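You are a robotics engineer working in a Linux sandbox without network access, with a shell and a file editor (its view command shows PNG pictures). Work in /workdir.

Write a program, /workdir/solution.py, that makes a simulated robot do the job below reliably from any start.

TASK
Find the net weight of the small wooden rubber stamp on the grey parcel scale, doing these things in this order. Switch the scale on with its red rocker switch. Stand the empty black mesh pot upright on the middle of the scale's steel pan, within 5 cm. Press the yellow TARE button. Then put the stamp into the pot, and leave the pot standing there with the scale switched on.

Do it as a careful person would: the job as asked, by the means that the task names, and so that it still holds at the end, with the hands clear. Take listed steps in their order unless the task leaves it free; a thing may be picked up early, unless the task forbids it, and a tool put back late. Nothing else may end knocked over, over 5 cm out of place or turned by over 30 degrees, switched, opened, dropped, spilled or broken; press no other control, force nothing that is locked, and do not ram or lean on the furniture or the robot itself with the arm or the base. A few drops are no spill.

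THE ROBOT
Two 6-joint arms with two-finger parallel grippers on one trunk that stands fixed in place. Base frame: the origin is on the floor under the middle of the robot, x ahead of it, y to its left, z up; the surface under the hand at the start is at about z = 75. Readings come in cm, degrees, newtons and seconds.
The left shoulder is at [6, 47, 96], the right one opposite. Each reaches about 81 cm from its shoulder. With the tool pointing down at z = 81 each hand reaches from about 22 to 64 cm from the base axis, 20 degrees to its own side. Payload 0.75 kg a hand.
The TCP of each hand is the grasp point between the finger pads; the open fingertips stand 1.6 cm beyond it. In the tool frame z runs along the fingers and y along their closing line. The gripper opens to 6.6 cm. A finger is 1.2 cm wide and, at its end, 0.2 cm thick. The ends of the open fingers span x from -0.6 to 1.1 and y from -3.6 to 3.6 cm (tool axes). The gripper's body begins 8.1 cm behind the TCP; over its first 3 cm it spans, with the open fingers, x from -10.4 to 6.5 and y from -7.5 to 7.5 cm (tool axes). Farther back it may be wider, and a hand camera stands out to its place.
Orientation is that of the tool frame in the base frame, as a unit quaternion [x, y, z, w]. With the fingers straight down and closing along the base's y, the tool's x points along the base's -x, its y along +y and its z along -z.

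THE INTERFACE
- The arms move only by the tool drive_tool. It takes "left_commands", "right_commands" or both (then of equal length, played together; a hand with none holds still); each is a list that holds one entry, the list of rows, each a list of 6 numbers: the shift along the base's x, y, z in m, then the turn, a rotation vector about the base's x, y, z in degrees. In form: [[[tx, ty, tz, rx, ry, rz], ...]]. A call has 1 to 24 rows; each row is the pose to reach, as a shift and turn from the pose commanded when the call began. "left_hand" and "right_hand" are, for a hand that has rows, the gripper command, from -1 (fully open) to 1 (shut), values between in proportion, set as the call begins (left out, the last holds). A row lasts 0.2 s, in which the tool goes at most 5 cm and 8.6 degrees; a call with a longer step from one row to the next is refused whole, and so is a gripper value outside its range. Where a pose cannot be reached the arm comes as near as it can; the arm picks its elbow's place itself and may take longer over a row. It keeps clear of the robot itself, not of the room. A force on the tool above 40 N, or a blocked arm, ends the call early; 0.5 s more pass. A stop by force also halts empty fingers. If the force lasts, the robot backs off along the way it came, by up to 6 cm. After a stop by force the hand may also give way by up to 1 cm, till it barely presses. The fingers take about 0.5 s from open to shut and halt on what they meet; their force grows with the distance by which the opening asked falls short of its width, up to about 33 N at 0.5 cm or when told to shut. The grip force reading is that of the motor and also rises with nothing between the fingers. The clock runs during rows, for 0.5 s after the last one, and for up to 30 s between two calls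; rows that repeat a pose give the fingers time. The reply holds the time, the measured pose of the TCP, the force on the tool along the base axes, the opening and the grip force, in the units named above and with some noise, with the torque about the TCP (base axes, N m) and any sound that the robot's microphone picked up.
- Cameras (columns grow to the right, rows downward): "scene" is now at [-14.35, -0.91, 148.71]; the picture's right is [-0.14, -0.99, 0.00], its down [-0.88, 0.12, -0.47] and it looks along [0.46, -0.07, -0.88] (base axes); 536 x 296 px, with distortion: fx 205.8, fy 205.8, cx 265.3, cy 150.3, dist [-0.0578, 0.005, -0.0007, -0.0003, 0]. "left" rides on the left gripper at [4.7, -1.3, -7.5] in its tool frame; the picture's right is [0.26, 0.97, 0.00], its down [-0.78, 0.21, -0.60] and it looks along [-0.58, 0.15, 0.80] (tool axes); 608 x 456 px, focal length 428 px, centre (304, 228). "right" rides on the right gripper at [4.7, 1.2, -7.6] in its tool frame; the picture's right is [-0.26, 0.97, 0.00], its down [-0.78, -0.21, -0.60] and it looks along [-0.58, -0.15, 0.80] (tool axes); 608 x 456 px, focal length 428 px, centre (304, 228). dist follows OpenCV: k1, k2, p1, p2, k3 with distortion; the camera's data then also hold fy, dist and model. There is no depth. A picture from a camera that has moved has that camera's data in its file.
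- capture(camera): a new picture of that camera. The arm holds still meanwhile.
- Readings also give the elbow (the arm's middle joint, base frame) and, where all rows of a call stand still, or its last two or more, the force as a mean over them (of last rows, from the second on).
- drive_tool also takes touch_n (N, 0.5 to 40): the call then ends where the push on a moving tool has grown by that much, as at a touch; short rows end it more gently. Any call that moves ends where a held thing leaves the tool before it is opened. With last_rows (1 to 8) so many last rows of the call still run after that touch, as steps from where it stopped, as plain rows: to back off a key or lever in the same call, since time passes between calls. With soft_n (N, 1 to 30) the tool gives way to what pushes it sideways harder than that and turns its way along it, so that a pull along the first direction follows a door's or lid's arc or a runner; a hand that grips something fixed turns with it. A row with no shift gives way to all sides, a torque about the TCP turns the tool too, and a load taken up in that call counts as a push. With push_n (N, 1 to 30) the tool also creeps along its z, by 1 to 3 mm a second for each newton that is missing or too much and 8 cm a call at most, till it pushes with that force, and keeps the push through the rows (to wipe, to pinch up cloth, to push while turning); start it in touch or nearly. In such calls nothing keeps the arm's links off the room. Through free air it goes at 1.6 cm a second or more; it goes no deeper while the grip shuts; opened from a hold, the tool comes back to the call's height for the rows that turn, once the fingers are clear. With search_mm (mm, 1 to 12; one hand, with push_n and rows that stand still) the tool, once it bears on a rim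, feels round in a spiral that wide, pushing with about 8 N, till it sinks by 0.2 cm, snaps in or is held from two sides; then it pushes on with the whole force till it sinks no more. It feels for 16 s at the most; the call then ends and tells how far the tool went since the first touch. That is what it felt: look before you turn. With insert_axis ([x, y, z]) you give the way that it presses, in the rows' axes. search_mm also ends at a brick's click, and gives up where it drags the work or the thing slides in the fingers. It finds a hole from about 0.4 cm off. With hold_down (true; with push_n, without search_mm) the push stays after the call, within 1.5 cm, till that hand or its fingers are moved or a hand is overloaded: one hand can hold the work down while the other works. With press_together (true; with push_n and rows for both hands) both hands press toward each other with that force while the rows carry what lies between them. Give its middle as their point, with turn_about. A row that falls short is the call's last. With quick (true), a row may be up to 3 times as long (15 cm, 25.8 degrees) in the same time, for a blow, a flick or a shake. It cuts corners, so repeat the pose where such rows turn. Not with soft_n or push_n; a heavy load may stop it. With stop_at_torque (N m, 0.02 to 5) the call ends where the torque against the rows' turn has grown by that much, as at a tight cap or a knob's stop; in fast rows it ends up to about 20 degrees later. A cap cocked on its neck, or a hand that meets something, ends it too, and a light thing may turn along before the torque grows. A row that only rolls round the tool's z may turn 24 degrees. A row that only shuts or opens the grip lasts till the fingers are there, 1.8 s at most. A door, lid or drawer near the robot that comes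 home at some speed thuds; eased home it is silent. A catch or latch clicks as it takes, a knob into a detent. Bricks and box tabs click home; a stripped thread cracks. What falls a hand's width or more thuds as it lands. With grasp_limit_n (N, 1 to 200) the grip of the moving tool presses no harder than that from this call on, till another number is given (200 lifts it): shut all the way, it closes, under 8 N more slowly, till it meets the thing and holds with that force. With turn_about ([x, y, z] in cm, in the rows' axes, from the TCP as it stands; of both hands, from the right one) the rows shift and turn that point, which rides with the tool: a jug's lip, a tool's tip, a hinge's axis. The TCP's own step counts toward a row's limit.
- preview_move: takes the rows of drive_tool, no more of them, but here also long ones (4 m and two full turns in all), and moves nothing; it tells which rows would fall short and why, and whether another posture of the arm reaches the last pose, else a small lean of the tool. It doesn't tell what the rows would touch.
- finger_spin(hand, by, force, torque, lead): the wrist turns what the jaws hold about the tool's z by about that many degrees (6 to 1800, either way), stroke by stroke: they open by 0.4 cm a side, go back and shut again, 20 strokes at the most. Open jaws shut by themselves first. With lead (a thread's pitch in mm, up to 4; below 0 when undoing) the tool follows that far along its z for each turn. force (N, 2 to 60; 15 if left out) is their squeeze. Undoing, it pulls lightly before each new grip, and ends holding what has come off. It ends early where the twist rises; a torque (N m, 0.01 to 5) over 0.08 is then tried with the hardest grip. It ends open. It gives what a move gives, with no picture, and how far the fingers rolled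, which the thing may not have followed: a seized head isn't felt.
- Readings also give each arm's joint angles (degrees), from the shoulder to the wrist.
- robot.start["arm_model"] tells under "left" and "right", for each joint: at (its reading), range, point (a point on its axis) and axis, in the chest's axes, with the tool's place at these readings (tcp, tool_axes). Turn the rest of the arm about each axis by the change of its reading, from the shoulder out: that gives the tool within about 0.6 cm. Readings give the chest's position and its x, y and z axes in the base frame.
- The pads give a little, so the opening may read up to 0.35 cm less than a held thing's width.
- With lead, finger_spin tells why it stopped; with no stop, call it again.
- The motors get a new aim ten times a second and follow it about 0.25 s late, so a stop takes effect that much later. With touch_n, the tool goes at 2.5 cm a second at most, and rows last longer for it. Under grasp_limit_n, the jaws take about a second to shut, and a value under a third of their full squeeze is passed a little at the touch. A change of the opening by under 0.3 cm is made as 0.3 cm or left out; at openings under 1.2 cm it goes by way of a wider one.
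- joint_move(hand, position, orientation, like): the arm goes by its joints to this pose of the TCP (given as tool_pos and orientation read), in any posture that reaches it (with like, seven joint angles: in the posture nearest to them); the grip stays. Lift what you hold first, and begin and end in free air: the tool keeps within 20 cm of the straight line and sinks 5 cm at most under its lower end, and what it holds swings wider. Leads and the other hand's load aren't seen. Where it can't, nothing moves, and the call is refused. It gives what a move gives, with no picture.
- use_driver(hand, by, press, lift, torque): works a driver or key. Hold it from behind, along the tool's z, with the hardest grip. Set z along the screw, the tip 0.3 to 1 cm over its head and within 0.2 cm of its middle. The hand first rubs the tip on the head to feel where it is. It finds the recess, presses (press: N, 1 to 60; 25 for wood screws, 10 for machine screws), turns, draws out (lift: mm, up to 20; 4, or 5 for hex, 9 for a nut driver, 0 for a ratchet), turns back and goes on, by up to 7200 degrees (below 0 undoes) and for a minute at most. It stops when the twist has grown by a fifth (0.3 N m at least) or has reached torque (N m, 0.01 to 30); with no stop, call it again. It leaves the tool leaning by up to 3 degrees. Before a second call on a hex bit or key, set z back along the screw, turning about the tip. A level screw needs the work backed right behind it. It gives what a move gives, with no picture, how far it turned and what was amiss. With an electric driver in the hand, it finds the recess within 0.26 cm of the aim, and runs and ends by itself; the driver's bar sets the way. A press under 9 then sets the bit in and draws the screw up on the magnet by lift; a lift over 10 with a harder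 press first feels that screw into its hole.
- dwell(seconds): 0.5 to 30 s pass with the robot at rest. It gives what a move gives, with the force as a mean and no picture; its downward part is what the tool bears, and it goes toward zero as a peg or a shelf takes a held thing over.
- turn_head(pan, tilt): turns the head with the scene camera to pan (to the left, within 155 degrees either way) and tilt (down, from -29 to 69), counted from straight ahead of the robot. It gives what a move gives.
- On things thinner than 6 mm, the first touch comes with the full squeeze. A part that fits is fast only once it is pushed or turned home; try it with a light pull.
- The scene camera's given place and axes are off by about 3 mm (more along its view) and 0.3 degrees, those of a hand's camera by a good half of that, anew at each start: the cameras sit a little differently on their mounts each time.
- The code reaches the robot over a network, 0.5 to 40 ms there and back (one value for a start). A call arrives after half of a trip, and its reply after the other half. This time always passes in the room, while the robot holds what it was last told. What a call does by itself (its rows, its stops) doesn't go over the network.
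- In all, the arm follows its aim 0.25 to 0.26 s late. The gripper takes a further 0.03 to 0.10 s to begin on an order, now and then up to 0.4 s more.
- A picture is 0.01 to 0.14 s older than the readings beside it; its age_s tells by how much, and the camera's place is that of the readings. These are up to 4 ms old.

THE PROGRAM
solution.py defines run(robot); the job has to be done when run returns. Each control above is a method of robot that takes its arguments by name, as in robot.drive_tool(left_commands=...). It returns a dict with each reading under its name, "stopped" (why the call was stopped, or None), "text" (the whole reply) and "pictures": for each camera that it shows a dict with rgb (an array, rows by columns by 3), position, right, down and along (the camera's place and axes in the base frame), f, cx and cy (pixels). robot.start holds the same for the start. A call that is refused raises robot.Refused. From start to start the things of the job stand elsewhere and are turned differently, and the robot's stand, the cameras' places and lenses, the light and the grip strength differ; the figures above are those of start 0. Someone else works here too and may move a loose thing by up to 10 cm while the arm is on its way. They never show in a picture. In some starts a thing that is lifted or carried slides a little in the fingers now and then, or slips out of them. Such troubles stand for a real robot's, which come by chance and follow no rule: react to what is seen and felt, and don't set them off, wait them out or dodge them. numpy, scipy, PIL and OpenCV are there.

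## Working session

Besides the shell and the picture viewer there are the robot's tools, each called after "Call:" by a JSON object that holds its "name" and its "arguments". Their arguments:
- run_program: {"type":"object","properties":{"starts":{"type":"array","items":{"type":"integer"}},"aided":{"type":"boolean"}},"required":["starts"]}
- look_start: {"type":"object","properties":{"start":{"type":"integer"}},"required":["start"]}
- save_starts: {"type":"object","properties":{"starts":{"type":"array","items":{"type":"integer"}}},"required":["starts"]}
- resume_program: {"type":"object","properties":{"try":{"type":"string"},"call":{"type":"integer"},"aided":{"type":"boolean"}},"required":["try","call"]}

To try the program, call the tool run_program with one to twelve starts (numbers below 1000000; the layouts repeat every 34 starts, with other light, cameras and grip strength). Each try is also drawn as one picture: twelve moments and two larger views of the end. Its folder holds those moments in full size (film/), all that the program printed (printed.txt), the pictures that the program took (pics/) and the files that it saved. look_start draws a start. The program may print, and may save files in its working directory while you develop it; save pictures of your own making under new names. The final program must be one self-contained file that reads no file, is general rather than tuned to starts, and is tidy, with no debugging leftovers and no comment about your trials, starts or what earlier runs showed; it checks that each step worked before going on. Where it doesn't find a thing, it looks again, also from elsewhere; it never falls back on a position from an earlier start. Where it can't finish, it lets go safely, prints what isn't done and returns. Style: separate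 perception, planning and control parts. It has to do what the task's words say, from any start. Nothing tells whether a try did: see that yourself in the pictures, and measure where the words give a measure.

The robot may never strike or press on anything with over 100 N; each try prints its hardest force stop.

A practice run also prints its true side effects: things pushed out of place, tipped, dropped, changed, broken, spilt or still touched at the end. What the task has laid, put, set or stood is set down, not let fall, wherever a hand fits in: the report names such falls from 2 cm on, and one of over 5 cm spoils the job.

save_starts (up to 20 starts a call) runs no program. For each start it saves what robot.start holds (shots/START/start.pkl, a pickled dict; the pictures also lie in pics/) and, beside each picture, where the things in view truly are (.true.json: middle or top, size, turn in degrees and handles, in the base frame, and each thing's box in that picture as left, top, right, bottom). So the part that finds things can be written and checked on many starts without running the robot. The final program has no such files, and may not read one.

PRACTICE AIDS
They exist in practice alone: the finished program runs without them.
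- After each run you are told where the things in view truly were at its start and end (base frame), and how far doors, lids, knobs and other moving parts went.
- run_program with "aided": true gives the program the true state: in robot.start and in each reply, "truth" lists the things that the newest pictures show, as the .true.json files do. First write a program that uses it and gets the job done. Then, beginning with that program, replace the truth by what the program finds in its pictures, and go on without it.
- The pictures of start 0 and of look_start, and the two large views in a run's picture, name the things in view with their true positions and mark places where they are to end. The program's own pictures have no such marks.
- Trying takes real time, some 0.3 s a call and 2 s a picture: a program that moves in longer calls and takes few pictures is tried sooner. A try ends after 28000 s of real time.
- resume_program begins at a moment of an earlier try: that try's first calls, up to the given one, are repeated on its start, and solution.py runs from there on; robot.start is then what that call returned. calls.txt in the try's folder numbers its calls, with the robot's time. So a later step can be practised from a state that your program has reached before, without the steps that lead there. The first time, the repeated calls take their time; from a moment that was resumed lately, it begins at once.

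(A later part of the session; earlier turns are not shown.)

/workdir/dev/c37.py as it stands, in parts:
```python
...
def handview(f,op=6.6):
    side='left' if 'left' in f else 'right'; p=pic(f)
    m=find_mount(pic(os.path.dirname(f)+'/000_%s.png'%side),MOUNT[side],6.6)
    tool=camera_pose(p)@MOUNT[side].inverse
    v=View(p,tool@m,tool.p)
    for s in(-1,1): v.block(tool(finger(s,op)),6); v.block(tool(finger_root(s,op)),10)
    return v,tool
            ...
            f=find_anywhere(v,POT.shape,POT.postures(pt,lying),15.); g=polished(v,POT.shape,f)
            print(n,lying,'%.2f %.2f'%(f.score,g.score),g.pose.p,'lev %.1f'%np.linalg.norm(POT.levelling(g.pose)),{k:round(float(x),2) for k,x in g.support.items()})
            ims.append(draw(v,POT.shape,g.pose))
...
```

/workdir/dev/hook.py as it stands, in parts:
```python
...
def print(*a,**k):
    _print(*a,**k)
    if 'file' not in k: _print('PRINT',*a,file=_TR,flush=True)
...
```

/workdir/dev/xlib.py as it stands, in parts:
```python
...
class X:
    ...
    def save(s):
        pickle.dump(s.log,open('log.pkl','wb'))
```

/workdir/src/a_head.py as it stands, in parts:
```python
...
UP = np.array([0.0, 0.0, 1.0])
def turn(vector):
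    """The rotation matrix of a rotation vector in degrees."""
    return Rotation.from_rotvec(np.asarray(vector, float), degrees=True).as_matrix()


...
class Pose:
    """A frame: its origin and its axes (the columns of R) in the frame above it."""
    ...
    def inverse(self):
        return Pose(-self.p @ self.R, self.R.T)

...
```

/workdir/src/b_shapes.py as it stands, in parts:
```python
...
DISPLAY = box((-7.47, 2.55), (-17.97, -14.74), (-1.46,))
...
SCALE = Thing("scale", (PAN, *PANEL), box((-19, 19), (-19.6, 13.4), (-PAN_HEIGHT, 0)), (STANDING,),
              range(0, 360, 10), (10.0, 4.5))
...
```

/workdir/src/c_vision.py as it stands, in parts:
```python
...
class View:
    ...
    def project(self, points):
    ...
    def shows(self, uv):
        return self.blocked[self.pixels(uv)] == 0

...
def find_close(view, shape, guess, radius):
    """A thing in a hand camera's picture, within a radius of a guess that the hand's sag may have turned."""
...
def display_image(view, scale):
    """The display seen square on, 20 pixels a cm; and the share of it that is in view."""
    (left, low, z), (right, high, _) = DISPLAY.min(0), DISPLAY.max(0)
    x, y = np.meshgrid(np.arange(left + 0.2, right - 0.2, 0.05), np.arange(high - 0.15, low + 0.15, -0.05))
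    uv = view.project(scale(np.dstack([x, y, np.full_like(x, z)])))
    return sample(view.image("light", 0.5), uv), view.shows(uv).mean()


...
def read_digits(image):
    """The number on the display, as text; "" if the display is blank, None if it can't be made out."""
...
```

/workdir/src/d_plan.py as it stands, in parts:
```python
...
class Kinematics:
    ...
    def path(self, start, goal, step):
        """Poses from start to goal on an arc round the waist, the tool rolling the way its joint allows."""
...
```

View /workdir/m0.png

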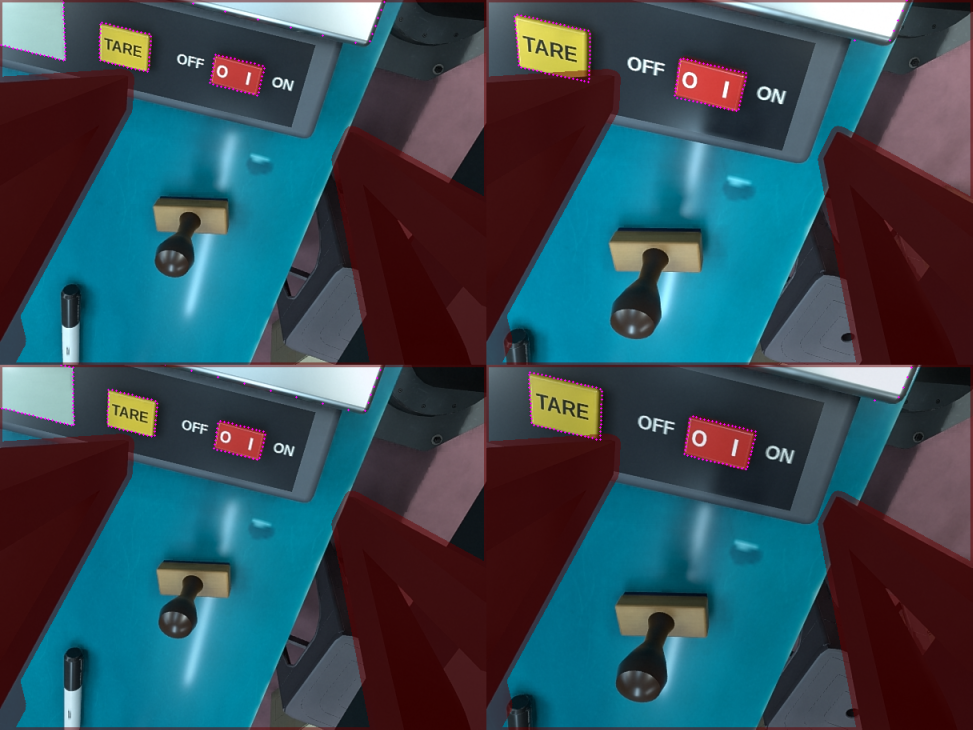

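Call:
{"name": "run_program", "arguments": {"starts": [420,421,422,423,424,425,426,427,428,429,430,431]}}

```text
start 420: the program ran to its end; ended at 346 s after 201 calls; force stops 0; side effects: none; picture: runs/063_start420/film.png
truly, at the start (base frame, cm): scale switch middle [43.2, 17.7, 79.6], turned to -8.0 degrees (shut -8.0, open 8.0); pen pot middle [56.0, -28.8, 79.9], turned 169.0 degrees; scale platter top [58.3, 3.6, 81.0], turned -171.0 degrees; tare button middle [49.6, 18.8, 79.6], slid to -0.0 (shut 0.0, open 0.3); rubber stamp middle [44.3, 41.5, 78.7], turned 47.0 degrees; pen pot top [56.0, -28.8, 75.4], turned 169.0 degrees; parcel scale middle [57.9, 6.6, 78.1], turned -171.0 degrees
truly, at the end (base frame, cm): scale switch middle [43.1, 17.7, 79.6], turned to 8.0 degrees (shut -8.0, open 8.0); pen pot middle [56.5, 5.7, 85.9], turned -145.0 degrees; tare button middle [49.6, 18.8, 79.6], slid to -0.0 (shut 0.0, open 0.3); rubber stamp middle [56.7, 5.8, 85.1], turned 34.0 degrees; marker pen middle [45.0, 55.0, 75.9], turned -90.0 degrees
truly, parts that move: scale switch turns from -8 (shut) to 8 (open) degrees: -8 at the start, -8 to 8 on the way, 8 at the end; tare button slides from 0 (shut) to 3 (open) mm: -0 at the start, -0 to 2.1 on the way, -0 at the end; pressure roller turns from 0 (shut) to 360 (open) degrees: 0 at the start, 0 to 0 on the way, 0 at the end; tape hub turns from 0 (shut) to 360 (open) degrees: 0 at the start, 0 to 0 on the way, 0 at the end; tape brake turns from 0 (shut) to 7 (open) degrees: -0 at the start, -0 to -0 on the way, -0 at the end
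Setback: the pot stands too far from the middle of the pan.
The stamp's net weight is 35 g.

start 421: the program ran to its end; ended at 297 s after 165 calls; force stops 0; side effects: none; picture: runs/063_start421/film.png
truly, at the start (base frame, cm): scale switch middle [28.5, 1.0, 79.5], turned to -8.0 degrees (shut -8.0, open 8.0); pen pot middle [40.0, -18.7, 79.9], turned 36.0 degrees; scale platter top [43.5, 15.3, 80.8], turned -84.0 degrees; tare button middle [27.8, 7.4, 79.5], slid to -0.0 (shut 0.0, open 0.3); rubber stamp middle [51.7, 44.4, 78.7], turned -11.0 degrees; pen pot top [40.0, -18.7, 75.4], turned 36.0 degrees; parcel scale middle [40.5, 15.0, 77.9], turned -84.0 degrees
truly, at the end (base frame, cm): scale switch middle [28.5, 0.9, 79.5], turned to 8.0 degrees (shut -8.0, open 8.0); pen pot middle [41.6, 12.9, 85.7], turned 53.0 degrees; scale platter top [43.5, 15.3, 80.8], turned -84.0 degrees; tare button middle [27.8, 7.4, 79.5], slid to -0.0 (shut 0.0, open 0.3); rubber stamp middle [41.7, 12.6, 84.9], turned -56.0 degrees; pen pot top [41.6, 12.9, 81.2], turned 53.0 degrees; marker pen middle [45.0, 55.0, 75.9], turned -90.0 degrees; parcel scale middle [40.5, 15.0, 77.9], turned -84.0 degrees
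truly, parts that move: scale switch turns from -8 (shut) to 8 (open) degrees: -8 at the start, -8 to 8 on the way, 8 at the end; tare button slides from 0 (shut) to 3 (open) mm: -0 at the start, -0 to 1.9 on the way, -0 at the end; short carton flap turns from 0 (shut) to 120 (open) degrees: 120 at the start, 120 to 120 on the way, 120 at the end
The stamp's net weight is 35 g.

start 422: the program ran to its end; ended at 238 s after 147 calls; force stops 0; side effects: none; picture: runs/063_start422/film.png
truly, at the start (base frame, cm): scale switch middle [27.3, -10.6, 79.5], turned to -8.0 degrees (shut -8.0, open 8.0); pen pot middle [43.5, -29.9, 79.9], turned -56.0 degrees; scale platter top [43.7, 2.1, 80.8], turned -90.0 degrees; tare button middle [27.3, -4.1, 79.5], slid to -0.0 (shut 0.0, open 0.3); rubber stamp middle [35.2, 39.0, 78.7], turned 141.0 degrees; pen pot top [43.5, -29.9, 75.4], turned -56.0 degrees; parcel scale middle [40.7, 2.1, 77.9], turned -90.0 degrees
truly, at the end (base frame, cm): scale switch middle [27.3, -10.6, 79.5], turned to 8.0 degrees (shut -8.0, open 8.0); pen pot middle [43.1, 2.5, 85.7], turned -42.0 degrees; scale platter top [43.7, 2.1, 80.8], turned -90.0 degrees; tare button middle [27.3, -4.1, 79.5], slid to -0.0 (shut 0.0, open 0.3); rubber stamp middle [43.2, 2.6, 84.9], turned 134.0 degrees; pen pot top [43.1, 2.5, 81.2], turned -42.0 degrees; marker pen middle [45.0, 50.0, 75.9], turned -90.0 degrees
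truly, parts that move: scale switch turns from -8 (shut) to 8 (open) degrees: -8 at the start, -8 to 8 on the way, 8 at the end; tare button slides from 0 (shut) to 3 (open) mm: -0 at the start, -0 to 2.8 on the way, -0 at the end; pressure roller turns from 0 (shut) to 360 (open) degrees: 0 at the start, 0 to 0 on the way, 0 at the end
The stamp's net weight is 35 g.

start 423: the program ran to its end; ended at 242 s after 151 calls; force stops 0; side effects: none; picture: runs/063_start423/film.png
truly, at the start (base frame, cm): scale switch middle [45.7, -16.4, 79.8], turned to -8.0 degrees (shut -8.0, open 8.0); pen pot middle [34.4, -32.8, 79.9], turned 84.0 degrees; scale platter top [58.8, -0.3, 81.0], turned -77.0 degrees; tare button middle [44.3, -10.1, 79.7], slid to -0.0 (shut 0.0, open 0.3); rubber stamp middle [42.0, 27.4, 78.7], turned 33.0 degrees; pen pot top [34.4, -32.8, 75.4], turned 84.0 degrees; parcel scale middle [55.9, -1.0, 78.1], turned -77.0 degrees; sleeve snippet middle [60.8, 23.6, 75.1], turned -90.0 degrees
truly, at the end (base frame, cm): scale switch middle [45.7, -16.4, 79.8], turned to 8.0 degrees (shut -8.0, open 8.0); pen pot middle [55.6, -0.1, 85.9], turned 86.0 degrees; tare button middle [44.3, -10.1, 79.7], slid to -0.0 (shut 0.0, open 0.3); rubber stamp middle [55.7, -0.1, 85.1], turned -8.0 degrees; pen pot top [55.6, -0.1, 81.4], turned 86.0 degrees; marker pen middle [45.0, 45.0, 75.9], turned -90.0 degrees
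truly, parts that move: scale switch turns from -8 (shut) to 8 (open) degrees: -8 at the start, -8 to 8 on the way, 8 at the end; tare button slides from 0 (shut) to 3 (open) mm: -0 at the start, -0 to 1.9 on the way, -0 at the end; pressure roller turns from 0 (shut) to 360 (open) degrees: 0 at the start, 0 to 0 on the way, 0 at the end; tape hub turns from 0 (shut) to 360 (open) degrees: 0 at the start, 0 to 0 on the way, 0 at the end; tape brake turns from 0 (shut) to 7 (open) degrees: -0 at the start, -0 to -0 on the way, -0 at the end
The stamp's net weight is 40 g.

start 424: the program ran to its end; ended at 265 s after 163 calls; force stops 0; side effects: none; picture: runs/063_start424/film.png
truly, at the start (base frame, cm): scale switch middle [34.6, -12.9, 79.6], turned to -8.0 degrees (shut -8.0, open 8.0); pen pot middle [29.2, -29.1, 79.9], turned -176.0 degrees; scale platter top [52.6, -2.6, 81.0], turned -98.0 degrees; tare button middle [35.5, -6.5, 79.6], slid to -0.0 (shut 0.0, open 0.3); rubber stamp middle [41.6, 28.8, 78.7], turned -82.0 degrees; sleeve offcut middle [56.3, -35.6, 74.5], turned -90.0 degrees; sleeve offcut middle [58.5, -35.9, 74.7], turned -90.0 degrees; parcel scale middle [49.7, -2.2, 78.1], turned -98.0 degrees; sleeve offcut middle [53.5, -49.7, 74.7], turned -90.0 degrees; sleeve offcut middle [52.9, -53.9, 74.7], turned -90.0 degrees; sleeve offcut middle [53.2, -54.8, 75.0], turned -89.0 degrees
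truly, at the end (base frame, cm): scale switch middle [34.6, -12.9, 79.6], turned to 8.0 degrees (shut -8.0, open 8.0); pen pot middle [50.8, -0.1, 85.9], turned 175.0 degrees; scale platter top [52.6, -2.6, 81.0], turned -98.0 degrees; tare button middle [35.5, -6.5, 79.6], slid to -0.0 (shut 0.0, open 0.3); rubber stamp middle [50.5, 0.0, 85.1], turned -73.0 degrees; pen pot top [50.8, -0.1, 81.4], turned 175.0 degrees; marker pen middle [35.0, 50.0, 75.9], turned -90.0 degrees; sleeve offcut middle [53.2, -54.8, 75.0], turned -89.0 degrees; sleeve offcut middle [50.5, -61.0, 75.1], turned -90.0 degrees; sleeve offcut middle [58.5, -35.9, 74.7], turned -90.0 degrees; sleeve offcut middle [60.4, 47.7, 75.6], turned -90.0 degrees
truly, parts that move: scale switch turns from -8 (shut) to 8 (open) degrees: -8 at the start, -8 to 8 on the way, 8 at the end; tare button slides from 0 (shut) to 3 (open) mm: -0 at the start, -0 to 3 on the way, -0 at the end; pressure roller turns from 0 (shut) to 360 (open) degrees: 0 at the start, 0 to 0 on the way, 0 at the end; tape hub turns from 0 (shut) to 360 (open) degrees: 0 at the start, 0 to 0 on the way, 0 at the end; tape brake turns from 0 (shut) to 7 (open) degrees: -0 at the start, -0 to -0 on the way, -0 at the end
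The stamp's net weight is 35 g.

start 425: the program ran to its end; ended at 251 s after 165 calls; force stops 0; side effects: none; picture: runs/063_start425/film.png
truly, at the start (base frame, cm): scale switch middle [37.8, -11.6, 79.5], turned to -8.0 degrees (shut -8.0, open 8.0); pen pot middle [45.0, -27.4, 79.9], turned 172.0 degrees; scale platter top [53.2, 2.3, 80.8], turned -86.0 degrees; tare button middle [37.3, -5.1, 79.5], slid to -0.0 (shut 0.0, open 0.3); rubber stamp middle [46.0, 28.8, 78.7], turned 15.0 degrees; pen pot top [45.0, -27.4, 75.4], turned 172.0 degrees; parcel scale middle [50.2, 2.1, 77.9], turned -86.0 degrees
truly, at the end (base frame, cm): scale switch middle [37.8, -11.6, 79.5], turned to 8.0 degrees (shut -8.0, open 8.0); pen pot middle [50.5, 3.4, 85.7], turned 179.0 degrees; tare button middle [37.3, -5.1, 79.5], slid to -0.0 (shut 0.0, open 0.3); rubber stamp middle [50.5, 3.6, 84.9], turned -32.0 degrees; pen pot top [50.5, 3.4, 81.2], turned 179.0 degrees; marker pen middle [50.0, 45.0, 75.9], turned -90.0 degrees
truly, parts that move: scale switch turns from -8 (shut) to 8 (open) degrees: -8 at the start, -8 to 8 on the way, 8 at the end; tare button slides from 0 (shut) to 3 (open) mm: -0 at the start, -0 to 2.9 on the way, -0 at the end; pressure roller turns from 0 (shut) to 360 (open) degrees: 0 at the start, 0 to 0 on the way, 0 at the end
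The stamp's net weight is 35 g.

start 426: the program ran to its end; ended at 246 s after 146 calls; force stops 0; side effects: none; picture: runs/063_start426/film.png
truly, at the start (base frame, cm): scale switch middle [33.8, -5.7, 79.5], turned to -8.0 degrees (shut -8.0, open 8.0); pen pot middle [49.2, -24.6, 79.9], turned -96.0 degrees; scale platter top [47.8, 9.6, 80.8], turned -80.0 degrees; tare button middle [32.7, 0.7, 79.5], slid to -0.0 (shut 0.0, open 0.3); rubber stamp middle [52.3, 42.1, 78.7], turned -169.0 degrees; pen pot top [49.2, -24.6, 75.4], turned -96.0 degrees; parcel scale middle [44.8, 9.1, 77.9], turned -80.0 degrees
truly, at the end (base frame, cm): scale switch middle [33.8, -5.7, 79.5], turned to 8.0 degrees (shut -8.0, open 8.0); pen pot middle [45.0, 7.7, 85.7], turned -93.0 degrees; scale platter top [47.8, 9.6, 80.8], turned -80.0 degrees; tare button middle [32.7, 0.7, 79.5], slid to -0.0 (shut 0.0, open 0.3); rubber stamp middle [45.1, 7.4, 84.9], turned 148.0 degrees; pen pot top [45.0, 7.7, 81.2], turned -93.0 degrees; marker pen middle [45.0, 55.0, 75.9], turned -90.0 degrees
truly, parts that move: scale switch turns from -8 (shut) to 8 (open) degrees: -8 at the start, -8 to 8 on the way, 8 at the end; tare button slides from 0 (shut) to 3 (open) mm: -0 at the start, -0 to 2.4 on the way, -0 at the end; pressure roller turns from 0 (shut) to 360 (open) degrees: 0 at the start, 0 to 0 on the way, 0 at the end; tape hub turns from 0 (shut) to 360 (open) degrees: 0 at the start, 0 to 0 on the way, 0 at the end
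The stamp's net weight is 35 g.

start 427: the program ran to its end; ended at 273 s after 165 calls; force stops 0; side effects: none; picture: runs/063_start427/film.png
truly, at the start (base frame, cm): scale switch middle [54.8, 10.3, 79.5], turned to -8.0 degrees (shut -8.0, open 8.0); pen pot middle [49.9, -33.6, 79.9], turned 99.0 degrees; scale platter top [38.8, -2.9, 80.8], turned 92.0 degrees; tare button middle [55.0, 3.8, 79.5], slid to -0.0 (shut 0.0, open 0.3); rubber stamp middle [36.7, 33.3, 78.7], turned -113.0 degrees; pen pot top [49.9, -33.6, 75.4], turned 99.0 degrees; parcel scale middle [41.8, -2.8, 77.9], turned 92.0 degrees; sleeve snippet middle [60.8, 28.6, 75.1], turned -90.0 degrees
truly, at the end (base frame, cm): scale switch middle [54.8, 10.3, 79.5], turned to 8.0 degrees (shut -8.0, open 8.0); pen pot middle [37.7, -1.1, 85.7], turned 137.0 degrees; scale platter top [38.8, -2.9, 80.8], turned 92.0 degrees; tare button middle [55.0, 3.8, 79.5], slid to -0.0 (shut 0.0, open 0.3); rubber stamp middle [38.0, -1.2, 84.9], turned -122.0 degrees; pen pot top [37.7, -1.1, 81.2], turned 137.0 degrees; marker pen middle [45.0, 50.0, 75.9], turned -90.0 degrees
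truly, parts that move: scale switch turns from -8 (shut) to 8 (open) degrees: -8 at the start, -8 to 8 on the way, 8 at the end; tare button slides from 0 (shut) to 3 (open) mm: -0 at the start, -0 to 3 on the way, -0 at the end; pressure roller turns from 0 (shut) to 360 (open) degrees: 0 at the start, 0 to 0 on the way, 0 at the end; tape hub turns from 0 (shut) to 360 (open) degrees: 0 at the start, 0 to 0 on the way, 0 at the end; tape brake turns from 0 (shut) to 7 (open) degrees: -0 at the start, -0 to -0 on the way, -0 at the end
The stamp's net weight is 35 g.

start 428: the program ran to its end; ended at 291 s after 181 calls; force stops 0; side effects: none; picture: runs/063_start428/film.png
truly, at the start (base frame, cm): pen pot middle [46.3, -30.3, 79.9], turned -168.0 degrees; scale platter top [55.0, 0.4, 80.9], turned 117.0 degrees; rubber stamp middle [34.7, 30.9, 78.7], turned 116.0 degrees; pen pot top [46.3, -30.3, 75.4], turned -168.0 degrees; daylight lamp box middle [55.3, 91.0, 86.3], turned -87.0 degrees; marker pen middle [45.0, 50.0, 75.9], turned -90.0 degrees; daylight lamp box middle [55.5, 104.0, 86.3], turned -94.0 degrees; long carton flap middle [65.7, 99.0, 105.2], turned to 120.0 degrees (shut 0.0, open 120.0); parcel scale middle [57.7, 1.8, 78.1], turned 117.0 degrees
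truly, at the end (base frame, cm): pen pot middle [53.4, 0.8, 85.8], turned -167.0 degrees; rubber stamp middle [53.2, 0.7, 85.1], turned 135.0 degrees; marker pen middle [45.0, 50.0, 75.9], turned -90.0 degrees
truly, parts that move: long carton flap turns from 0 (shut) to 120 (open) degrees: 120 at the start, 120 to 120 on the way, 120 at the end; pressure roller turns from 0 (shut) to 360 (open) degrees: 0 at the start, 0 to 0 on the way, 0 at the end; tape hub turns from 0 (shut) to 360 (open) degrees: 0 at the start, 0 to 0 on the way, 0 at the end; scale switch turns from -8 (shut) to 8 (open) degrees: -8 at the start, -8 to 8 on the way, 8 at the end; tare button slides from 0 (shut) to 3 (open) mm: -0 at the start, -0 to 2.6 on the way, -0 at the end; tape brake turns from 0 (shut) to 7 (open) degrees: -0 at the start, -0 to -0 on the way, -0 at the end
Setback: the pot isn't where it was seen.
The stamp's net weight is 30 g.

start 429: the program ran to its end; ended at 224 s after 148 calls; force stops 0; side effects: none; picture: runs/063_start429/film.png
truly, at the start (base frame, cm): pen pot middle [34.6, -36.8, 79.9], turned -119.0 degrees; scale platter top [43.6, -1.9, 80.9], turned 21.0 degrees; tare button middle [55.3, -14.9, 79.8], slid to -0.0 (shut 0.0, open 0.3); rubber stamp middle [46.2, 27.2, 78.7], turned -24.0 degrees; pen pot top [34.6, -36.8, 75.4], turned -119.0 degrees; parcel scale middle [44.7, -4.7, 78.1], turned 21.0 degrees; sleeve snippet middle [50.8, 18.6, 75.1], turned -90.0 degrees
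truly, at the end (base frame, cm): pen pot middle [42.6, -0.4, 85.8], turned -97.0 degrees; scale platter top [43.6, -1.9, 80.9], turned 21.0 degrees; rubber stamp middle [42.4, -0.5, 85.1], turned -28.0 degrees; pen pot top [42.7, -0.4, 81.3], turned -97.0 degrees; marker pen middle [35.0, 40.0, 75.9], turned -90.0 degrees; sleeve offcut middle [58.5, -45.9, 74.7], turned -90.0 degrees; daylight lamp box middle [45.3, 81.0, 86.3], turned -87.0 degrees; sleeve offcut middle [60.4, 37.7, 75.6], turned -90.0 degrees
truly, parts that move: tare button slides from 0 (shut) to 3 (open) mm: -0 at the start, -0 to 2.9 on the way, -0 at the end; pressure roller turns from 0 (shut) to 360 (open) degrees: 0 at the start, 0 to 0 on the way, 0 at the end; tape hub turns from 0 (shut) to 360 (open) degrees: 0 at the start, 0 to 0 on the way, 0 at the end; tape brake turns from 0 (shut) to 7 (open) degrees: -0 at the start, -0 to -0 on the way, -0 at the end; scale switch turns from -8 (shut) to 8 (open) degrees: -8 at the start, -8 to 8 on the way, 8 at the end; short carton flap turns from 0 (shut) to 120 (open) degrees: 120 at the start, 120 to 120 on the way, 120 at the end
The stamp's net weight is 35 g.

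start 430: the program ran to its end; ended at 306 s after 173 calls; force stops 0; side effects: none; picture: runs/063_start430/film.png
truly, at the start (base frame, cm): scale switch middle [35.6, -7.7, 79.5], turned to -8.0 degrees (shut -8.0, open 8.0); pen pot middle [31.8, -20.9, 79.9], turned 39.0 degrees; scale platter top [52.0, 5.0, 80.8], turned -90.0 degrees; tare button middle [35.6, -1.2, 79.5], slid to -0.0 (shut 0.0, open 0.3); rubber stamp middle [40.8, 37.5, 78.7], turned 136.0 degrees; pen pot top [31.8, -20.9, 75.4], turned 39.0 degrees; parcel scale middle [49.0, 5.0, 77.9], turned -90.0 degrees
truly, at the end (base frame, cm): scale switch middle [35.6, -7.7, 79.5], turned to 8.0 degrees (shut -8.0, open 8.0); pen pot middle [49.4, 5.2, 85.7], turned 28.0 degrees; tare button middle [35.6, -1.2, 79.5], slid to -0.0 (shut 0.0, open 0.3); rubber stamp middle [49.6, 5.6, 84.9], turned 134.0 degrees; pen pot top [49.4, 5.2, 81.2], turned 28.0 degrees; marker pen middle [45.0, 50.0, 75.9], turned -90.0 degrees
truly, parts that move: scale switch turns from -8 (shut) to 8 (open) degrees: -8 at the start, -8 to 8 on the way, 8 at the end; tare button slides from 0 (shut) to 3 (open) mm: -0 at the start, -0 to 2.5 on the way, -0 at the end; pressure roller turns from 0 (shut) to 360 (open) degrees: 0 at the start, 0 to 0 on the way, 0 at the end; tape hub turns from 0 (shut) to 360 (open) degrees: 0 at the start, 0 to 0 on the way, 0 at the end
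The stamp's net weight is 35 g.

start 431: the program ran to its end; ended at 291 s after 175 calls; force stops 0; side effects: none; picture: runs/063_start431/film.png
truly, at the start (base frame, cm): scale switch middle [63.8, -7.5, 79.8], turned to -8.0 degrees (shut -8.0, open 8.0); pen pot middle [42.1, -31.8, 79.9], turned -14.0 degrees; scale platter top [50.3, 8.3, 81.0], turned 3.0 degrees; tare button middle [57.3, -7.8, 79.8], slid to -0.0 (shut 0.0, open 0.3); rubber stamp middle [44.9, 35.5, 78.7], turned 90.0 degrees; pen pot top [42.1, -31.8, 75.4], turned -14.0 degrees; parcel scale middle [50.5, 5.3, 78.1], turned 3.0 degrees; sleeve offcut middle [56.3, -35.6, 74.5], turned -90.0 degrees; sleeve offcut middle [58.5, -35.9, 74.7], turned -90.0 degrees; sleeve snippet middle [50.8, 28.6, 75.1], turned -90.0 degrees; sleeve offcut middle [53.5, -49.7, 74.7], turned -90.0 degrees
truly, at the end (base frame, cm): scale switch middle [63.8, -7.5, 79.8], turned to 8.0 degrees (shut -8.0, open 8.0); pen pot middle [47.5, 5.8, 85.8], turned 39.0 degrees; scale platter top [50.3, 8.3, 81.0], turned 3.0 degrees; tare button middle [57.3, -7.8, 79.8], slid to -0.0 (shut 0.0, open 0.3); rubber stamp middle [47.8, 5.8, 85.1], turned 75.0 degrees; marker pen middle [35.0, 50.0, 75.9], turned -90.0 degrees; sleeve offcut middle [53.5, -49.7, 74.7], turned -90.0 degrees; sleeve offcut middle [53.2, -54.8, 75.0], turned -89.0 degrees; sleeve offcut middle [50.5, -61.0, 75.1], turned -90.0 degrees; sleeve offcut middle [57.1, -49.4, 74.7], turned -90.0 degrees; sleeve offcut middle [54.9, -59.6, 74.7], turned -90.0 degrees; sleeve offcut middle [58.5, -35.9, 74.7], turned -90.0 degrees
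truly, parts that move: scale switch turns from -8 (shut) to 8 (open) degrees: -8 at the start, -8 to 8 on the way, 8 at the end; tare button slides from 0 (shut) to 3 (open) mm: -0 at the start, -0 to 1.8 on the way, -0 at the end; pressure roller turns from 0 (shut) to 360 (open) degrees: 0 at the start, 0 to 0 on the way, 0 at the end; tape hub turns from 0 (shut) to 360 (open) degrees: 0 at the start, 0 to 0 on the way, 0 at the end; tape brake turns from 0 (shut) to 7 (open) degrees: -0 at the start, -0 to -0 on the way, -0 at the end
Setback: the pot isn't where it was seen.
The stamp's net weight is 35 g.
```

```bash
cd /workdir && for s in 423 428; do ls runs/063_start$s/pics | grep png | tr '\n' ' '; echo; done; cd dev; cat > c58.py <<'E'
from c37 import *
import glob
out=[]
for s,p,yaw in((423,(58.8,-0.3,81.0),-77),(428,(55.0,0.4,80.9),117)):
    g=Pose(np.array(p),turn(UP*yaw))
    for f in sorted(glob.glob('/workdir/runs/063_start%d/pics/*t.png'%s))[2:]:
        v,tool=handview(f)
        uv=v.project(g(DISPLAY.mean(0))[None])
        if not v.shows(uv)[0] or v.camera.inverse(g(DISPLAY.mean(0)))[2]<1: continue
        fit=find_close(v,SCALE.shape,g,3.5); im,sh=display_image(v,fit.pose)
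        print(s,f[-13:],'%.2f %.2f'%(fit.score,sh),repr(read_digits(im)))
        im=cv2.cvtColor(np.uint8(np.clip(im,0,255)),cv2.COLOR_GRAY2RGB); cv2.putText(im,'%d %s'%(s,os.path.basename(f)[:3]),(0,9),0,.35,(255,0,0),1); out.append(im)
save(out,'m0.png',5,1.)
E
python3 c58.py
```

```text
000_left.png 000_right.png 000_scene.png 005_scene.png 010_right.png 016_right.png 039_right.png 043_scene.png 044_scene.png 050_right.png 055_right.png 057_right.png 062_right.png 068_right.png 072_right.png 089_scene.png 090_scene.png 095_right.png 100_right.png 118_right.png 122_scene.png 123_scene.png 127_left.png 131_left.png 134_left.png 140_left.png 144_left.png 145_left.png 148_left.png 149_left.png 151_left.png 152_left.png 155_left.png 156_left.png 173_left.png 176_left.png 180_scene.png 
000_left.png 000_right.png 000_scene.png 005_scene.png 010_left.png 016_left.png 045_left.png 049_scene.png 050_scene.png 054_right.png 056_right.png 060_scene.png 063_right.png 066_right.png 071_right.png 074_right.png 078_right.png 080_right.png 101_scene.png 102_scene.png 108_left.png 114_left.png 146_left.png 149_scene.png 150_scene.png 155_left.png 157_left.png 161_left.png 166_left.png 170_left.png 171_left.png 177_left.png 178_left.png 181_left.png 182_left.png 186_left.png 187_left.png 204_left.png 210_left.png 214_scene.png 
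423 039_right.png 0.91 1.00 '0'
423 068_right.png 0.45 0.79 ''
423 072_right.png 0.54 0.74 ''
423 095_right.png 0.99 1.00 '110'
423 100_right.png 0.93 0.83 '110'
423 118_right.png 0.91 1.00 '0'
423 /144_left.png 0.70 1.00 None
423 /145_left.png 0.70 1.00 None
423 /148_left.png 0.36 1.00 None
423 /149_left.png 0.36 1.00 None
423 /151_left.png 0.36 1.00 None
423 /152_left.png 0.36 1.00 None
423 /155_left.png 0.36 0.95 None
423 /156_left.png 0.45 0.95 None
423 /173_left.png 0.84 1.00 '40'
423 /176_left.png 0.98 1.00 '40'
428 /010_left.png 0.99 0.87 ''
428 /045_left.png 0.93 1.00 '0'
428 /146_left.png 0.94 1.00 '0'
428 /181_left.png 0.50 0.27 '0'
428 /182_left.png 0.50 0.27 '0'
428 /210_left.png 0.93 1.00 '30'
```

View /workdir/m0.png

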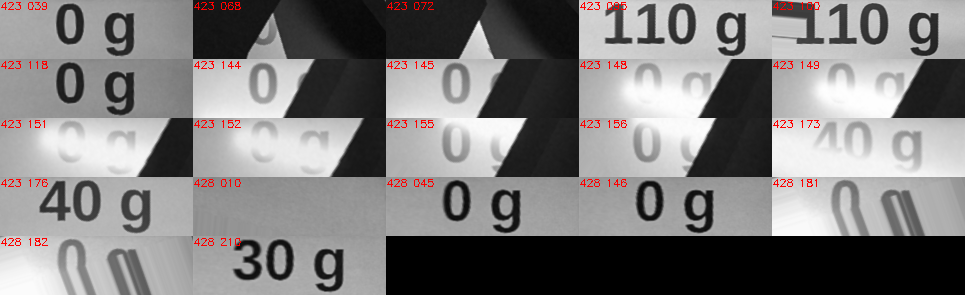

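Call:
{"name": "run_program", "arguments": {"starts": [432,433,434,435,436,437,438,439,440,441]}}

```text
start 432: the program ran to its end; ended at 220 s after 150 calls; force stops 0; side effects: none; picture: runs/064_start432/film.png
truly, at the start (base frame, cm): scale switch middle [59.8, -26.2, 79.8], turned to -8.0 degrees (shut -8.0, open 8.0); pen pot middle [49.6, -38.2, 79.9], turned 174.0 degrees; scale platter top [51.3, -7.3, 81.0], turned -14.0 degrees; tare button middle [53.5, -24.7, 79.7], slid to -0.0 (shut 0.0, open 0.3); rubber stamp middle [43.5, 27.8, 78.7], turned -80.0 degrees; parcel scale middle [50.6, -10.2, 78.1], turned -14.0 degrees
truly, at the end (base frame, cm): pen pot middle [50.6, -5.5, 85.9], turned -136.0 degrees; tare button middle [53.5, -24.7, 79.8], slid to -0.0 (shut 0.0, open 0.3); rubber stamp middle [50.6, -5.7, 85.1], turned -75.0 degrees; pen pot top [50.6, -5.5, 81.4], turned -136.0 degrees; marker pen middle [40.0, 45.0, 75.9], turned -90.0 degrees
truly, parts that move: scale switch turns from -8 (shut) to 8 (open) degrees: -8 at the start, -8 to 8 on the way, 8 at the end; tare button slides from 0 (shut) to 3 (open) mm: -0 at the start, -0 to 2.2 on the way, -0 at the end; tape hub turns from 0 (shut) to 360 (open) degrees: 0 at the start, 0 to 0 on the way, 0 at the end; pressure roller turns from 0 (shut) to 360 (open) degrees: 0 at the start, 0 to 0 on the way, 0 at the end; tape brake turns from 0 (shut) to 7 (open) degrees: -0 at the start, -0 to -0 on the way, -0 at the end
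The stamp's net weight is 35 g.

start 433: the program ran to its end; ended at 231 s after 143 calls; force stops 0; side effects: none; picture: runs/064_start433/film.png
truly, at the start (base frame, cm): scale switch middle [40.6, -7.7, 79.5], turned to -8.0 degrees (shut -8.0, open 8.0); pen pot middle [56.8, -36.0, 79.9], turned 113.0 degrees; scale platter top [57.0, 5.0, 80.8], turned -90.0 degrees; tare button middle [40.6, -1.2, 79.5], slid to -0.0 (shut 0.0, open 0.3); rubber stamp middle [52.7, 28.6, 78.7], turned 64.0 degrees; pen pot top [56.8, -36.0, 75.4], turned 113.0 degrees; parcel scale middle [54.0, 5.0, 77.9], turned -90.0 degrees
truly, at the end (base frame, cm): scale switch middle [40.6, -7.7, 79.5], turned to 8.0 degrees (shut -8.0, open 8.0); pen pot middle [54.3, 4.7, 85.7], turned 145.0 degrees; scale platter top [57.0, 5.0, 80.8], turned -90.0 degrees; tare button middle [40.6, -1.2, 79.5], slid to -0.0 (shut 0.0, open 0.3); rubber stamp middle [54.2, 4.8, 84.9], turned 64.0 degrees; marker pen middle [50.0, 50.0, 75.9], turned -90.0 degrees
truly, parts that move: scale switch turns from -8 (shut) to 8 (open) degrees: -8 at the start, -8 to 8 on the way, 8 at the end; tare button slides from 0 (shut) to 3 (open) mm: -0 at the start, -0 to 3 on the way, -0 at the end; tape hub turns from 0 (shut) to 360 (open) degrees: 0 at the start, 0 to 0 on the way, 0 at the end; pressure roller turns from 0 (shut) to 360 (open) degrees: 0 at the start, 0 to 0 on the way, 0 at the end
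The stamp's net weight is 35 g.

start 434: the program ran to its end; ended at 237 s after 152 calls; force stops 0; side effects: none; picture: runs/064_start434/film.png
truly, at the start (base frame, cm): scale switch middle [45.6, -12.0, 79.6], turned to -8.0 degrees (shut -8.0, open 8.0); pen pot middle [38.8, -36.2, 79.9], turned -17.0 degrees; scale platter top [60.1, 2.8, 81.0], turned -82.0 degrees; tare button middle [44.7, -5.6, 79.6], slid to -0.0 (shut 0.0, open 0.3); rubber stamp middle [56.5, 29.1, 78.7], turned 173.0 degrees; pen pot top [38.8, -36.2, 75.4], turned -17.0 degrees; parcel scale middle [57.2, 2.4, 78.1], turned -82.0 degrees; sleeve snippet middle [60.8, 28.6, 75.1], turned -90.0 degrees
truly, at the end (base frame, cm): scale switch middle [45.6, -12.0, 79.6], turned to 8.0 degrees (shut -8.0, open 8.0); pen pot middle [56.5, 2.7, 85.9], turned -14.0 degrees; tare button middle [44.7, -5.6, 79.6], slid to -0.0 (shut 0.0, open 0.3); rubber stamp middle [56.4, 2.8, 85.1], turned 172.0 degrees; marker pen middle [45.0, 50.0, 75.9], turned -90.0 degrees
truly, parts that move: scale switch turns from -8 (shut) to 8 (open) degrees: -8 at the start, -8 to 8 on the way, 8 at the end; tare button slides from 0 (shut) to 3 (open) mm: -0 at the start, -0 to 2 on the way, -0 at the end; pressure roller turns from 0 (shut) to 360 (open) degrees: 0 at the start, 0 to 0 on the way, 0 at the end; tape hub turns from 0 (shut) to 360 (open) degrees: 0 at the start, 0 to 0 on the way, 0 at the end; tape brake turns from 0 (shut) to 7 (open) degrees: -0 at the start, -0 to -0 on the way, -0 at the end
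The stamp's net weight is 35 g.

start 435: the program ran to its end; ended at 223 s after 139 calls; force stops 0; side effects: none; picture: runs/064_start435/film.png
truly, at the start (base frame, cm): scale switch middle [30.3, 15.4, 79.5], turned to -8.0 degrees (shut -8.0, open 8.0); pen pot middle [43.3, -33.0, 79.9], turned -112.0 degrees; scale platter top [40.9, -2.4, 80.8], turned 173.0 degrees; tare button middle [36.8, 14.6, 79.5], slid to -0.0 (shut 0.0, open 0.3); rubber stamp middle [47.0, 35.0, 78.7], turned 132.0 degrees; pen pot top [43.3, -33.0, 75.4], turned -112.0 degrees; parcel scale middle [41.3, 0.6, 77.9], turned 173.0 degrees; sleeve offcut middle [61.3, -30.6, 74.5], turned -90.0 degrees; sleeve offcut middle [63.5, -30.9, 74.7], turned -90.0 degrees; sleeve snippet middle [55.8, 33.6, 75.1], turned -90.0 degrees; sleeve offcut middle [58.5, -44.7, 74.7], turned -90.0 degrees
truly, at the end (base frame, cm): scale switch middle [30.3, 15.4, 79.5], turned to 8.0 degrees (shut -8.0, open 8.0); pen pot middle [39.8, -1.1, 85.7], turned -72.0 degrees; scale platter top [40.9, -2.4, 80.8], turned 173.0 degrees; tare button middle [36.8, 14.6, 79.5], slid to -0.0 (shut 0.0, open 0.3); rubber stamp middle [40.1, -1.2, 84.9], turned 67.0 degrees; pen pot top [39.8, -1.1, 81.2], turned -72.0 degrees; marker pen middle [40.0, 55.0, 75.9], turned -90.0 degrees; sleeve offcut middle [55.5, -56.0, 75.1], turned -90.0 degrees; sleeve offcut middle [58.2, -49.8, 75.0], turned -89.0 degrees; sleeve offcut middle [58.5, -44.7, 74.7], turned -90.0 degrees
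truly, parts that move: scale switch turns from -8 (shut) to 8 (open) degrees: -8 at the start, -8 to 8 on the way, 8 at the end; tare button slides from 0 (shut) to 3 (open) mm: -0 at the start, -0 to 2.4 on the way, -0 at the end; pressure roller turns from 0 (shut) to 360 (open) degrees: 0 at the start, 0 to 0 on the way, 0 at the end; tape hub turns from 0 (shut) to 360 (open) degrees: 0 at the start, 0 to 0 on the way, 0 at the end
The stamp's net weight is 35 g.

start 436: the program ran to its end; ended at 252 s after 159 calls; force stops 0; side effects: none; picture: runs/064_start436/film.png
truly, at the start (base frame, cm): scale switch middle [41.6, -7.3, 79.6], turned to -8.0 degrees (shut -8.0, open 8.0); pen pot middle [44.1, -34.4, 79.9], turned -30.0 degrees; scale platter top [60.5, 1.2, 81.0], turned -104.0 degrees; tare button middle [43.1, -0.9, 79.6], slid to -0.0 (shut 0.0, open 0.3); rubber stamp middle [51.3, 36.4, 78.7], turned 149.0 degrees; pen pot top [44.1, -34.4, 75.4], turned -30.0 degrees; parcel scale middle [57.6, 2.0, 78.1], turned -104.0 degrees; sleeve offcut middle [66.3, -30.6, 74.5], turned -90.0 degrees; sleeve offcut middle [68.5, -30.9, 74.7], turned -90.0 degrees
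truly, at the end (base frame, cm): scale switch middle [41.6, -7.3, 79.6], turned to 8.0 degrees (shut -8.0, open 8.0); pen pot middle [57.4, 4.0, 85.9], turned -23.0 degrees; tare button middle [43.1, -0.9, 79.6], slid to -0.0 (shut 0.0, open 0.3); rubber stamp middle [57.1, 4.2, 85.1], turned 144.0 degrees; pen pot top [57.4, 4.0, 81.4], turned -23.0 degrees; marker pen middle [45.0, 55.0, 75.9], turned -90.0 degrees
truly, parts that move: scale switch turns from -8 (shut) to 8 (open) degrees: -8 at the start, -8 to 8 on the way, 8 at the end; tare button slides from 0 (shut) to 3 (open) mm: -0 at the start, -0 to 3 on the way, -0 at the end; pressure roller turns from 0 (shut) to 360 (open) degrees: 0 at the start, 0 to 0 on the way, 0 at the end; tape hub turns from 0 (shut) to 360 (open) degrees: 0 at the start, 0 to 0 on the way, 0 at the end; tape brake turns from 0 (shut) to 7 (open) degrees: -0 at the start, -0 to -0 on the way, -0 at the end
The stamp's net weight is 35 g.

start 437: the program ran to its end; ended at 268 s after 164 calls; force stops 0; side effects: none; picture: runs/064_start437/film.png
truly, at the start (base frame, cm): scale switch middle [49.8, 27.0, 79.8], turned to -8.0 degrees (shut -8.0, open 8.0); pen pot middle [31.8, -21.7, 79.9], turned -29.0 degrees; scale platter top [54.4, 6.7, 80.9], turned 155.0 degrees; tare button middle [55.7, 24.2, 79.8], slid to -0.0 (shut 0.0, open 0.3); rubber stamp middle [44.5, 43.6, 78.7], turned -63.0 degrees; pen pot top [31.8, -21.7, 75.4], turned -29.0 degrees; parcel scale middle [55.7, 9.5, 78.1], turned 155.0 degrees
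truly, at the end (base frame, cm): scale switch middle [49.8, 27.0, 79.8], turned to 8.0 degrees (shut -8.0, open 8.0); pen pot middle [50.1, 8.5, 85.8], turned -7.0 degrees; scale platter top [54.4, 6.8, 80.9], turned 155.0 degrees; tare button middle [55.7, 24.2, 79.8], slid to -0.0 (shut 0.0, open 0.3); rubber stamp middle [50.4, 8.6, 85.1], turned -78.0 degrees; pen pot top [50.1, 8.5, 81.3], turned -7.0 degrees; marker pen middle [45.0, 55.0, 75.9], turned -90.0 degrees
truly, parts that move: scale switch turns from -8 (shut) to 8 (open) degrees: -8 at the start, -8 to 8 on the way, 8 at the end; tare button slides from 0 (shut) to 3 (open) mm: -0 at the start, -0 to 2.9 on the way, -0 at the end; pressure roller turns from 0 (shut) to 360 (open) degrees: 0 at the start, 0 to 0 on the way, 0 at the end; tape hub turns from 0 (shut) to 360 (open) degrees: 0 at the start, 0 to 0 on the way, 0 at the end; tape brake turns from 0 (shut) to 7 (open) degrees: -0 at the start, -0 to -0 on the way, -0 at the end
Setback: the pot stands too far from the middle of the pan.
The stamp's net weight is 35 g.

start 438: the program ran to its end; ended at 214 s after 142 calls; force stops 0; side effects: none; picture: runs/064_start438/film.png
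truly, at the start (base frame, cm): scale switch middle [32.6, 22.3, 79.5], turned to -8.0 degrees (shut -8.0, open 8.0); pen pot middle [52.0, -22.5, 79.9], turned 105.0 degrees; scale platter top [45.4, 6.1, 80.8], turned -179.0 degrees; tare button middle [39.0, 22.4, 79.5], slid to -0.0 (shut 0.0, open 0.3); rubber stamp middle [48.3, 37.5, 78.7], turned 33.0 degrees; pen pot top [52.0, -22.5, 75.4], turned 105.0 degrees; parcel scale middle [45.4, 9.1, 77.9], turned -179.0 degrees
truly, at the end (base frame, cm): scale switch middle [32.5, 22.3, 79.5], turned to 8.0 degrees (shut -8.0, open 8.0); pen pot middle [44.3, 6.9, 85.7], turned 131.0 degrees; tare button middle [39.0, 22.4, 79.5], slid to -0.0 (shut 0.0, open 0.3); rubber stamp middle [44.3, 6.6, 84.9], turned -10.0 degrees; marker pen middle [45.0, 55.0, 75.9], turned -90.0 degrees
truly, parts that move: scale switch turns from -8 (shut) to 8 (open) degrees: -8 at the start, -8 to 8 on the way, 8 at the end; tare button slides from 0 (shut) to 3 (open) mm: -0 at the start, -0 to 1.9 on the way, -0 at the end; pressure roller turns from 0 (shut) to 360 (open) degrees: 0 at the start, 0 to 0 on the way, 0 at the end; tape hub turns from 0 (shut) to 360 (open) degrees: 0 at the start, 0 to 0 on the way, 0 at the end; tape brake turns from 0 (shut) to 7 (open) degrees: -0 at the start, -0 to -0 on the way, -0 at the end
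The stamp's net weight is 35 g.

start 439: the program ran to its end; ended at 260 s after 170 calls; force stops 0; side effects: none; picture: runs/064_start439/film.png
truly, at the start (base frame, cm): scale switch middle [53.5, -7.3, 79.5], turned to -8.0 degrees (shut -8.0, open 8.0); pen pot middle [30.7, -31.6, 79.9], turned 97.0 degrees; scale platter top [40.4, 8.8, 80.8], turned 1.0 degrees; tare button middle [47.0, -7.5, 79.5], slid to -0.0 (shut 0.0, open 0.3); rubber stamp middle [42.1, 28.3, 78.7], turned 22.0 degrees; pen pot top [30.7, -31.6, 75.4], turned 97.0 degrees; parcel scale middle [40.5, 5.8, 77.9], turned 1.0 degrees
truly, at the end (base frame, cm): scale switch middle [53.5, -7.3, 79.5], turned to 8.0 degrees (shut -8.0, open 8.0); pen pot middle [38.8, 8.3, 85.7], turned 100.0 degrees; scale platter top [40.4, 8.8, 80.8], turned 1.0 degrees; tare button middle [47.0, -7.5, 79.5], slid to -0.0 (shut 0.0, open 0.3); rubber stamp middle [38.7, 8.1, 84.9], turned -4.0 degrees; marker pen middle [40.0, 45.0, 75.9], turned -90.0 degrees
truly, parts that move: scale switch turns from -8 (shut) to 8 (open) degrees: -8 at the start, -8 to 8 on the way, 8 at the end; tare button slides from 0 (shut) to 3 (open) mm: -0 at the start, -0 to 2.2 on the way, -0 at the end; pressure roller turns from 0 (shut) to 360 (open) degrees: 0 at the start, 0 to 0 on the way, 0 at the end; tape hub turns from 0 (shut) to 360 (open) degrees: 0 at the start, 0 to 0 on the way, 0 at the end; tape brake turns from 0 (shut) to 7 (open) degrees: -0 at the start, -0 to -0 on the way, -0 at the end
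Setback: the pot isn't where it was seen.
The stamp's net weight is 35 g.

start 440: the program ran to its end; ended at 216 s after 146 calls; force stops 0; side effects: none; picture: runs/064_start440/film.png
truly, at the start (base frame, cm): scale switch middle [34.5, 10.5, 79.6], turned to -8.0 degrees (shut -8.0, open 8.0); pen pot middle [40.2, -31.6, 79.9], turned 18.0 degrees; scale platter top [45.4, -7.1, 81.0], turned 174.0 degrees; tare button middle [41.0, 9.9, 79.6], slid to -0.0 (shut 0.0, open 0.3); rubber stamp middle [42.0, 22.1, 78.7], turned 77.0 degrees; pen pot top [40.2, -31.6, 75.4], turned 18.0 degrees; parcel scale middle [45.8, -4.1, 78.1], turned 174.0 degrees; sleeve snippet middle [50.8, 18.6, 75.1], turned -90.0 degrees; marker pen middle [35.0, 40.0, 75.9], turned -90.0 degrees
truly, at the end (base frame, cm): scale switch middle [34.5, 10.5, 79.6], turned to 8.0 degrees (shut -8.0, open 8.0); pen pot middle [45.1, -4.3, 85.9], turned 63.0 degrees; scale platter top [45.4, -7.1, 81.0], turned 174.0 degrees; tare button middle [41.0, 9.9, 79.6], slid to -0.0 (shut 0.0, open 0.3); rubber stamp middle [44.9, -4.3, 85.1], turned 91.0 degrees; pen pot top [45.1, -4.3, 81.4], turned 63.0 degrees; marker pen middle [35.0, 40.0, 75.9], turned -90.0 degrees; sleeve offcut middle [53.5, -59.7, 74.7], turned -90.0 degrees; sleeve offcut middle [58.5, -45.9, 74.7], turned -90.0 degrees; crumpled tape scrap middle [59.7, 41.8, 75.8], turned -112.0 degrees; sleeve offcut middle [60.4, 37.7, 75.6], turned -90.0 degrees; sleeve offcut middle [53.2, -64.8, 75.0], turned -89.0 degrees
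truly, parts that move: scale switch turns from -8 (shut) to 8 (open) degrees: -8 at the start, -8 to 8 on the way, 8 at the end; tare button slides from 0 (shut) to 3 (open) mm: -0 at the start, -0 to 1.9 on the way, -0 at the end; pressure roller turns from 0 (shut) to 360 (open) degrees: 0 at the start, 0 to 0 on the way, 0 at the end; tape hub turns from 0 (shut) to 360 (open) degrees: 0 at the start, 0 to 0 on the way, 0 at the end; tape brake turns from 0 (shut) to 7 (open) degrees: -0 at the start, -0 to -0 on the way, -0 at the end
The stamp's net weight is 35 g.

start 441: the program ran to its end; ended at 274 s after 161 calls; force stops 0; side effects: none; picture: runs/064_start441/film.png
truly, at the start (base frame, cm): scale switch middle [25.2, 22.7, 79.5], turned to -8.0 degrees (shut -8.0, open 8.0); pen pot middle [32.1, -17.6, 79.9], turned -38.0 degrees; scale platter top [39.6, 7.8, 80.8], turned -174.0 degrees; tare button middle [31.6, 23.4, 79.5], slid to -0.0 (shut 0.0, open 0.3); rubber stamp middle [29.2, 39.2, 78.7], turned 73.0 degrees; pen pot top [32.1, -17.6, 75.4], turned -38.0 degrees; parcel scale middle [39.3, 10.8, 77.9], turned -174.0 degrees; sleeve snippet middle [55.8, 33.6, 75.1], turned -90.0 degrees; marker pen middle [40.0, 55.0, 75.9], turned -90.0 degrees
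truly, at the end (base frame, cm): scale switch middle [25.2, 22.7, 79.5], turned to 8.0 degrees (shut -8.0, open 8.0); pen pot middle [38.6, 7.7, 85.7], turned -53.0 degrees; tare button middle [31.6, 23.4, 79.5], slid to -0.0 (shut 0.0, open 0.3); rubber stamp middle [39.2, 7.4, 84.9], turned 63.0 degrees; marker pen middle [40.0, 55.0, 75.9], turned -90.0 degrees; sleeve offcut middle [55.5, -56.0, 75.1], turned -90.0 degrees; sleeve offcut middle [58.2, -49.8, 75.0], turned -89.0 degrees; parcel scale middle [39.3, 10.8, 77.9], turned -174.0 degrees
truly, parts that move: scale switch turns from -8 (shut) to 8 (open) degrees: -8 at the start, -8 to 8 on the way, 8 at the end; tare button slides from 0 (shut) to 3 (open) mm: -0 at the start, -0 to 3 on the way, -0 at the end; pressure roller turns from 0 (shut) to 360 (open) degrees: 0 at the start, 0 to 0 on the way, 0 at the end
The stamp's net weight is 35 g.
```

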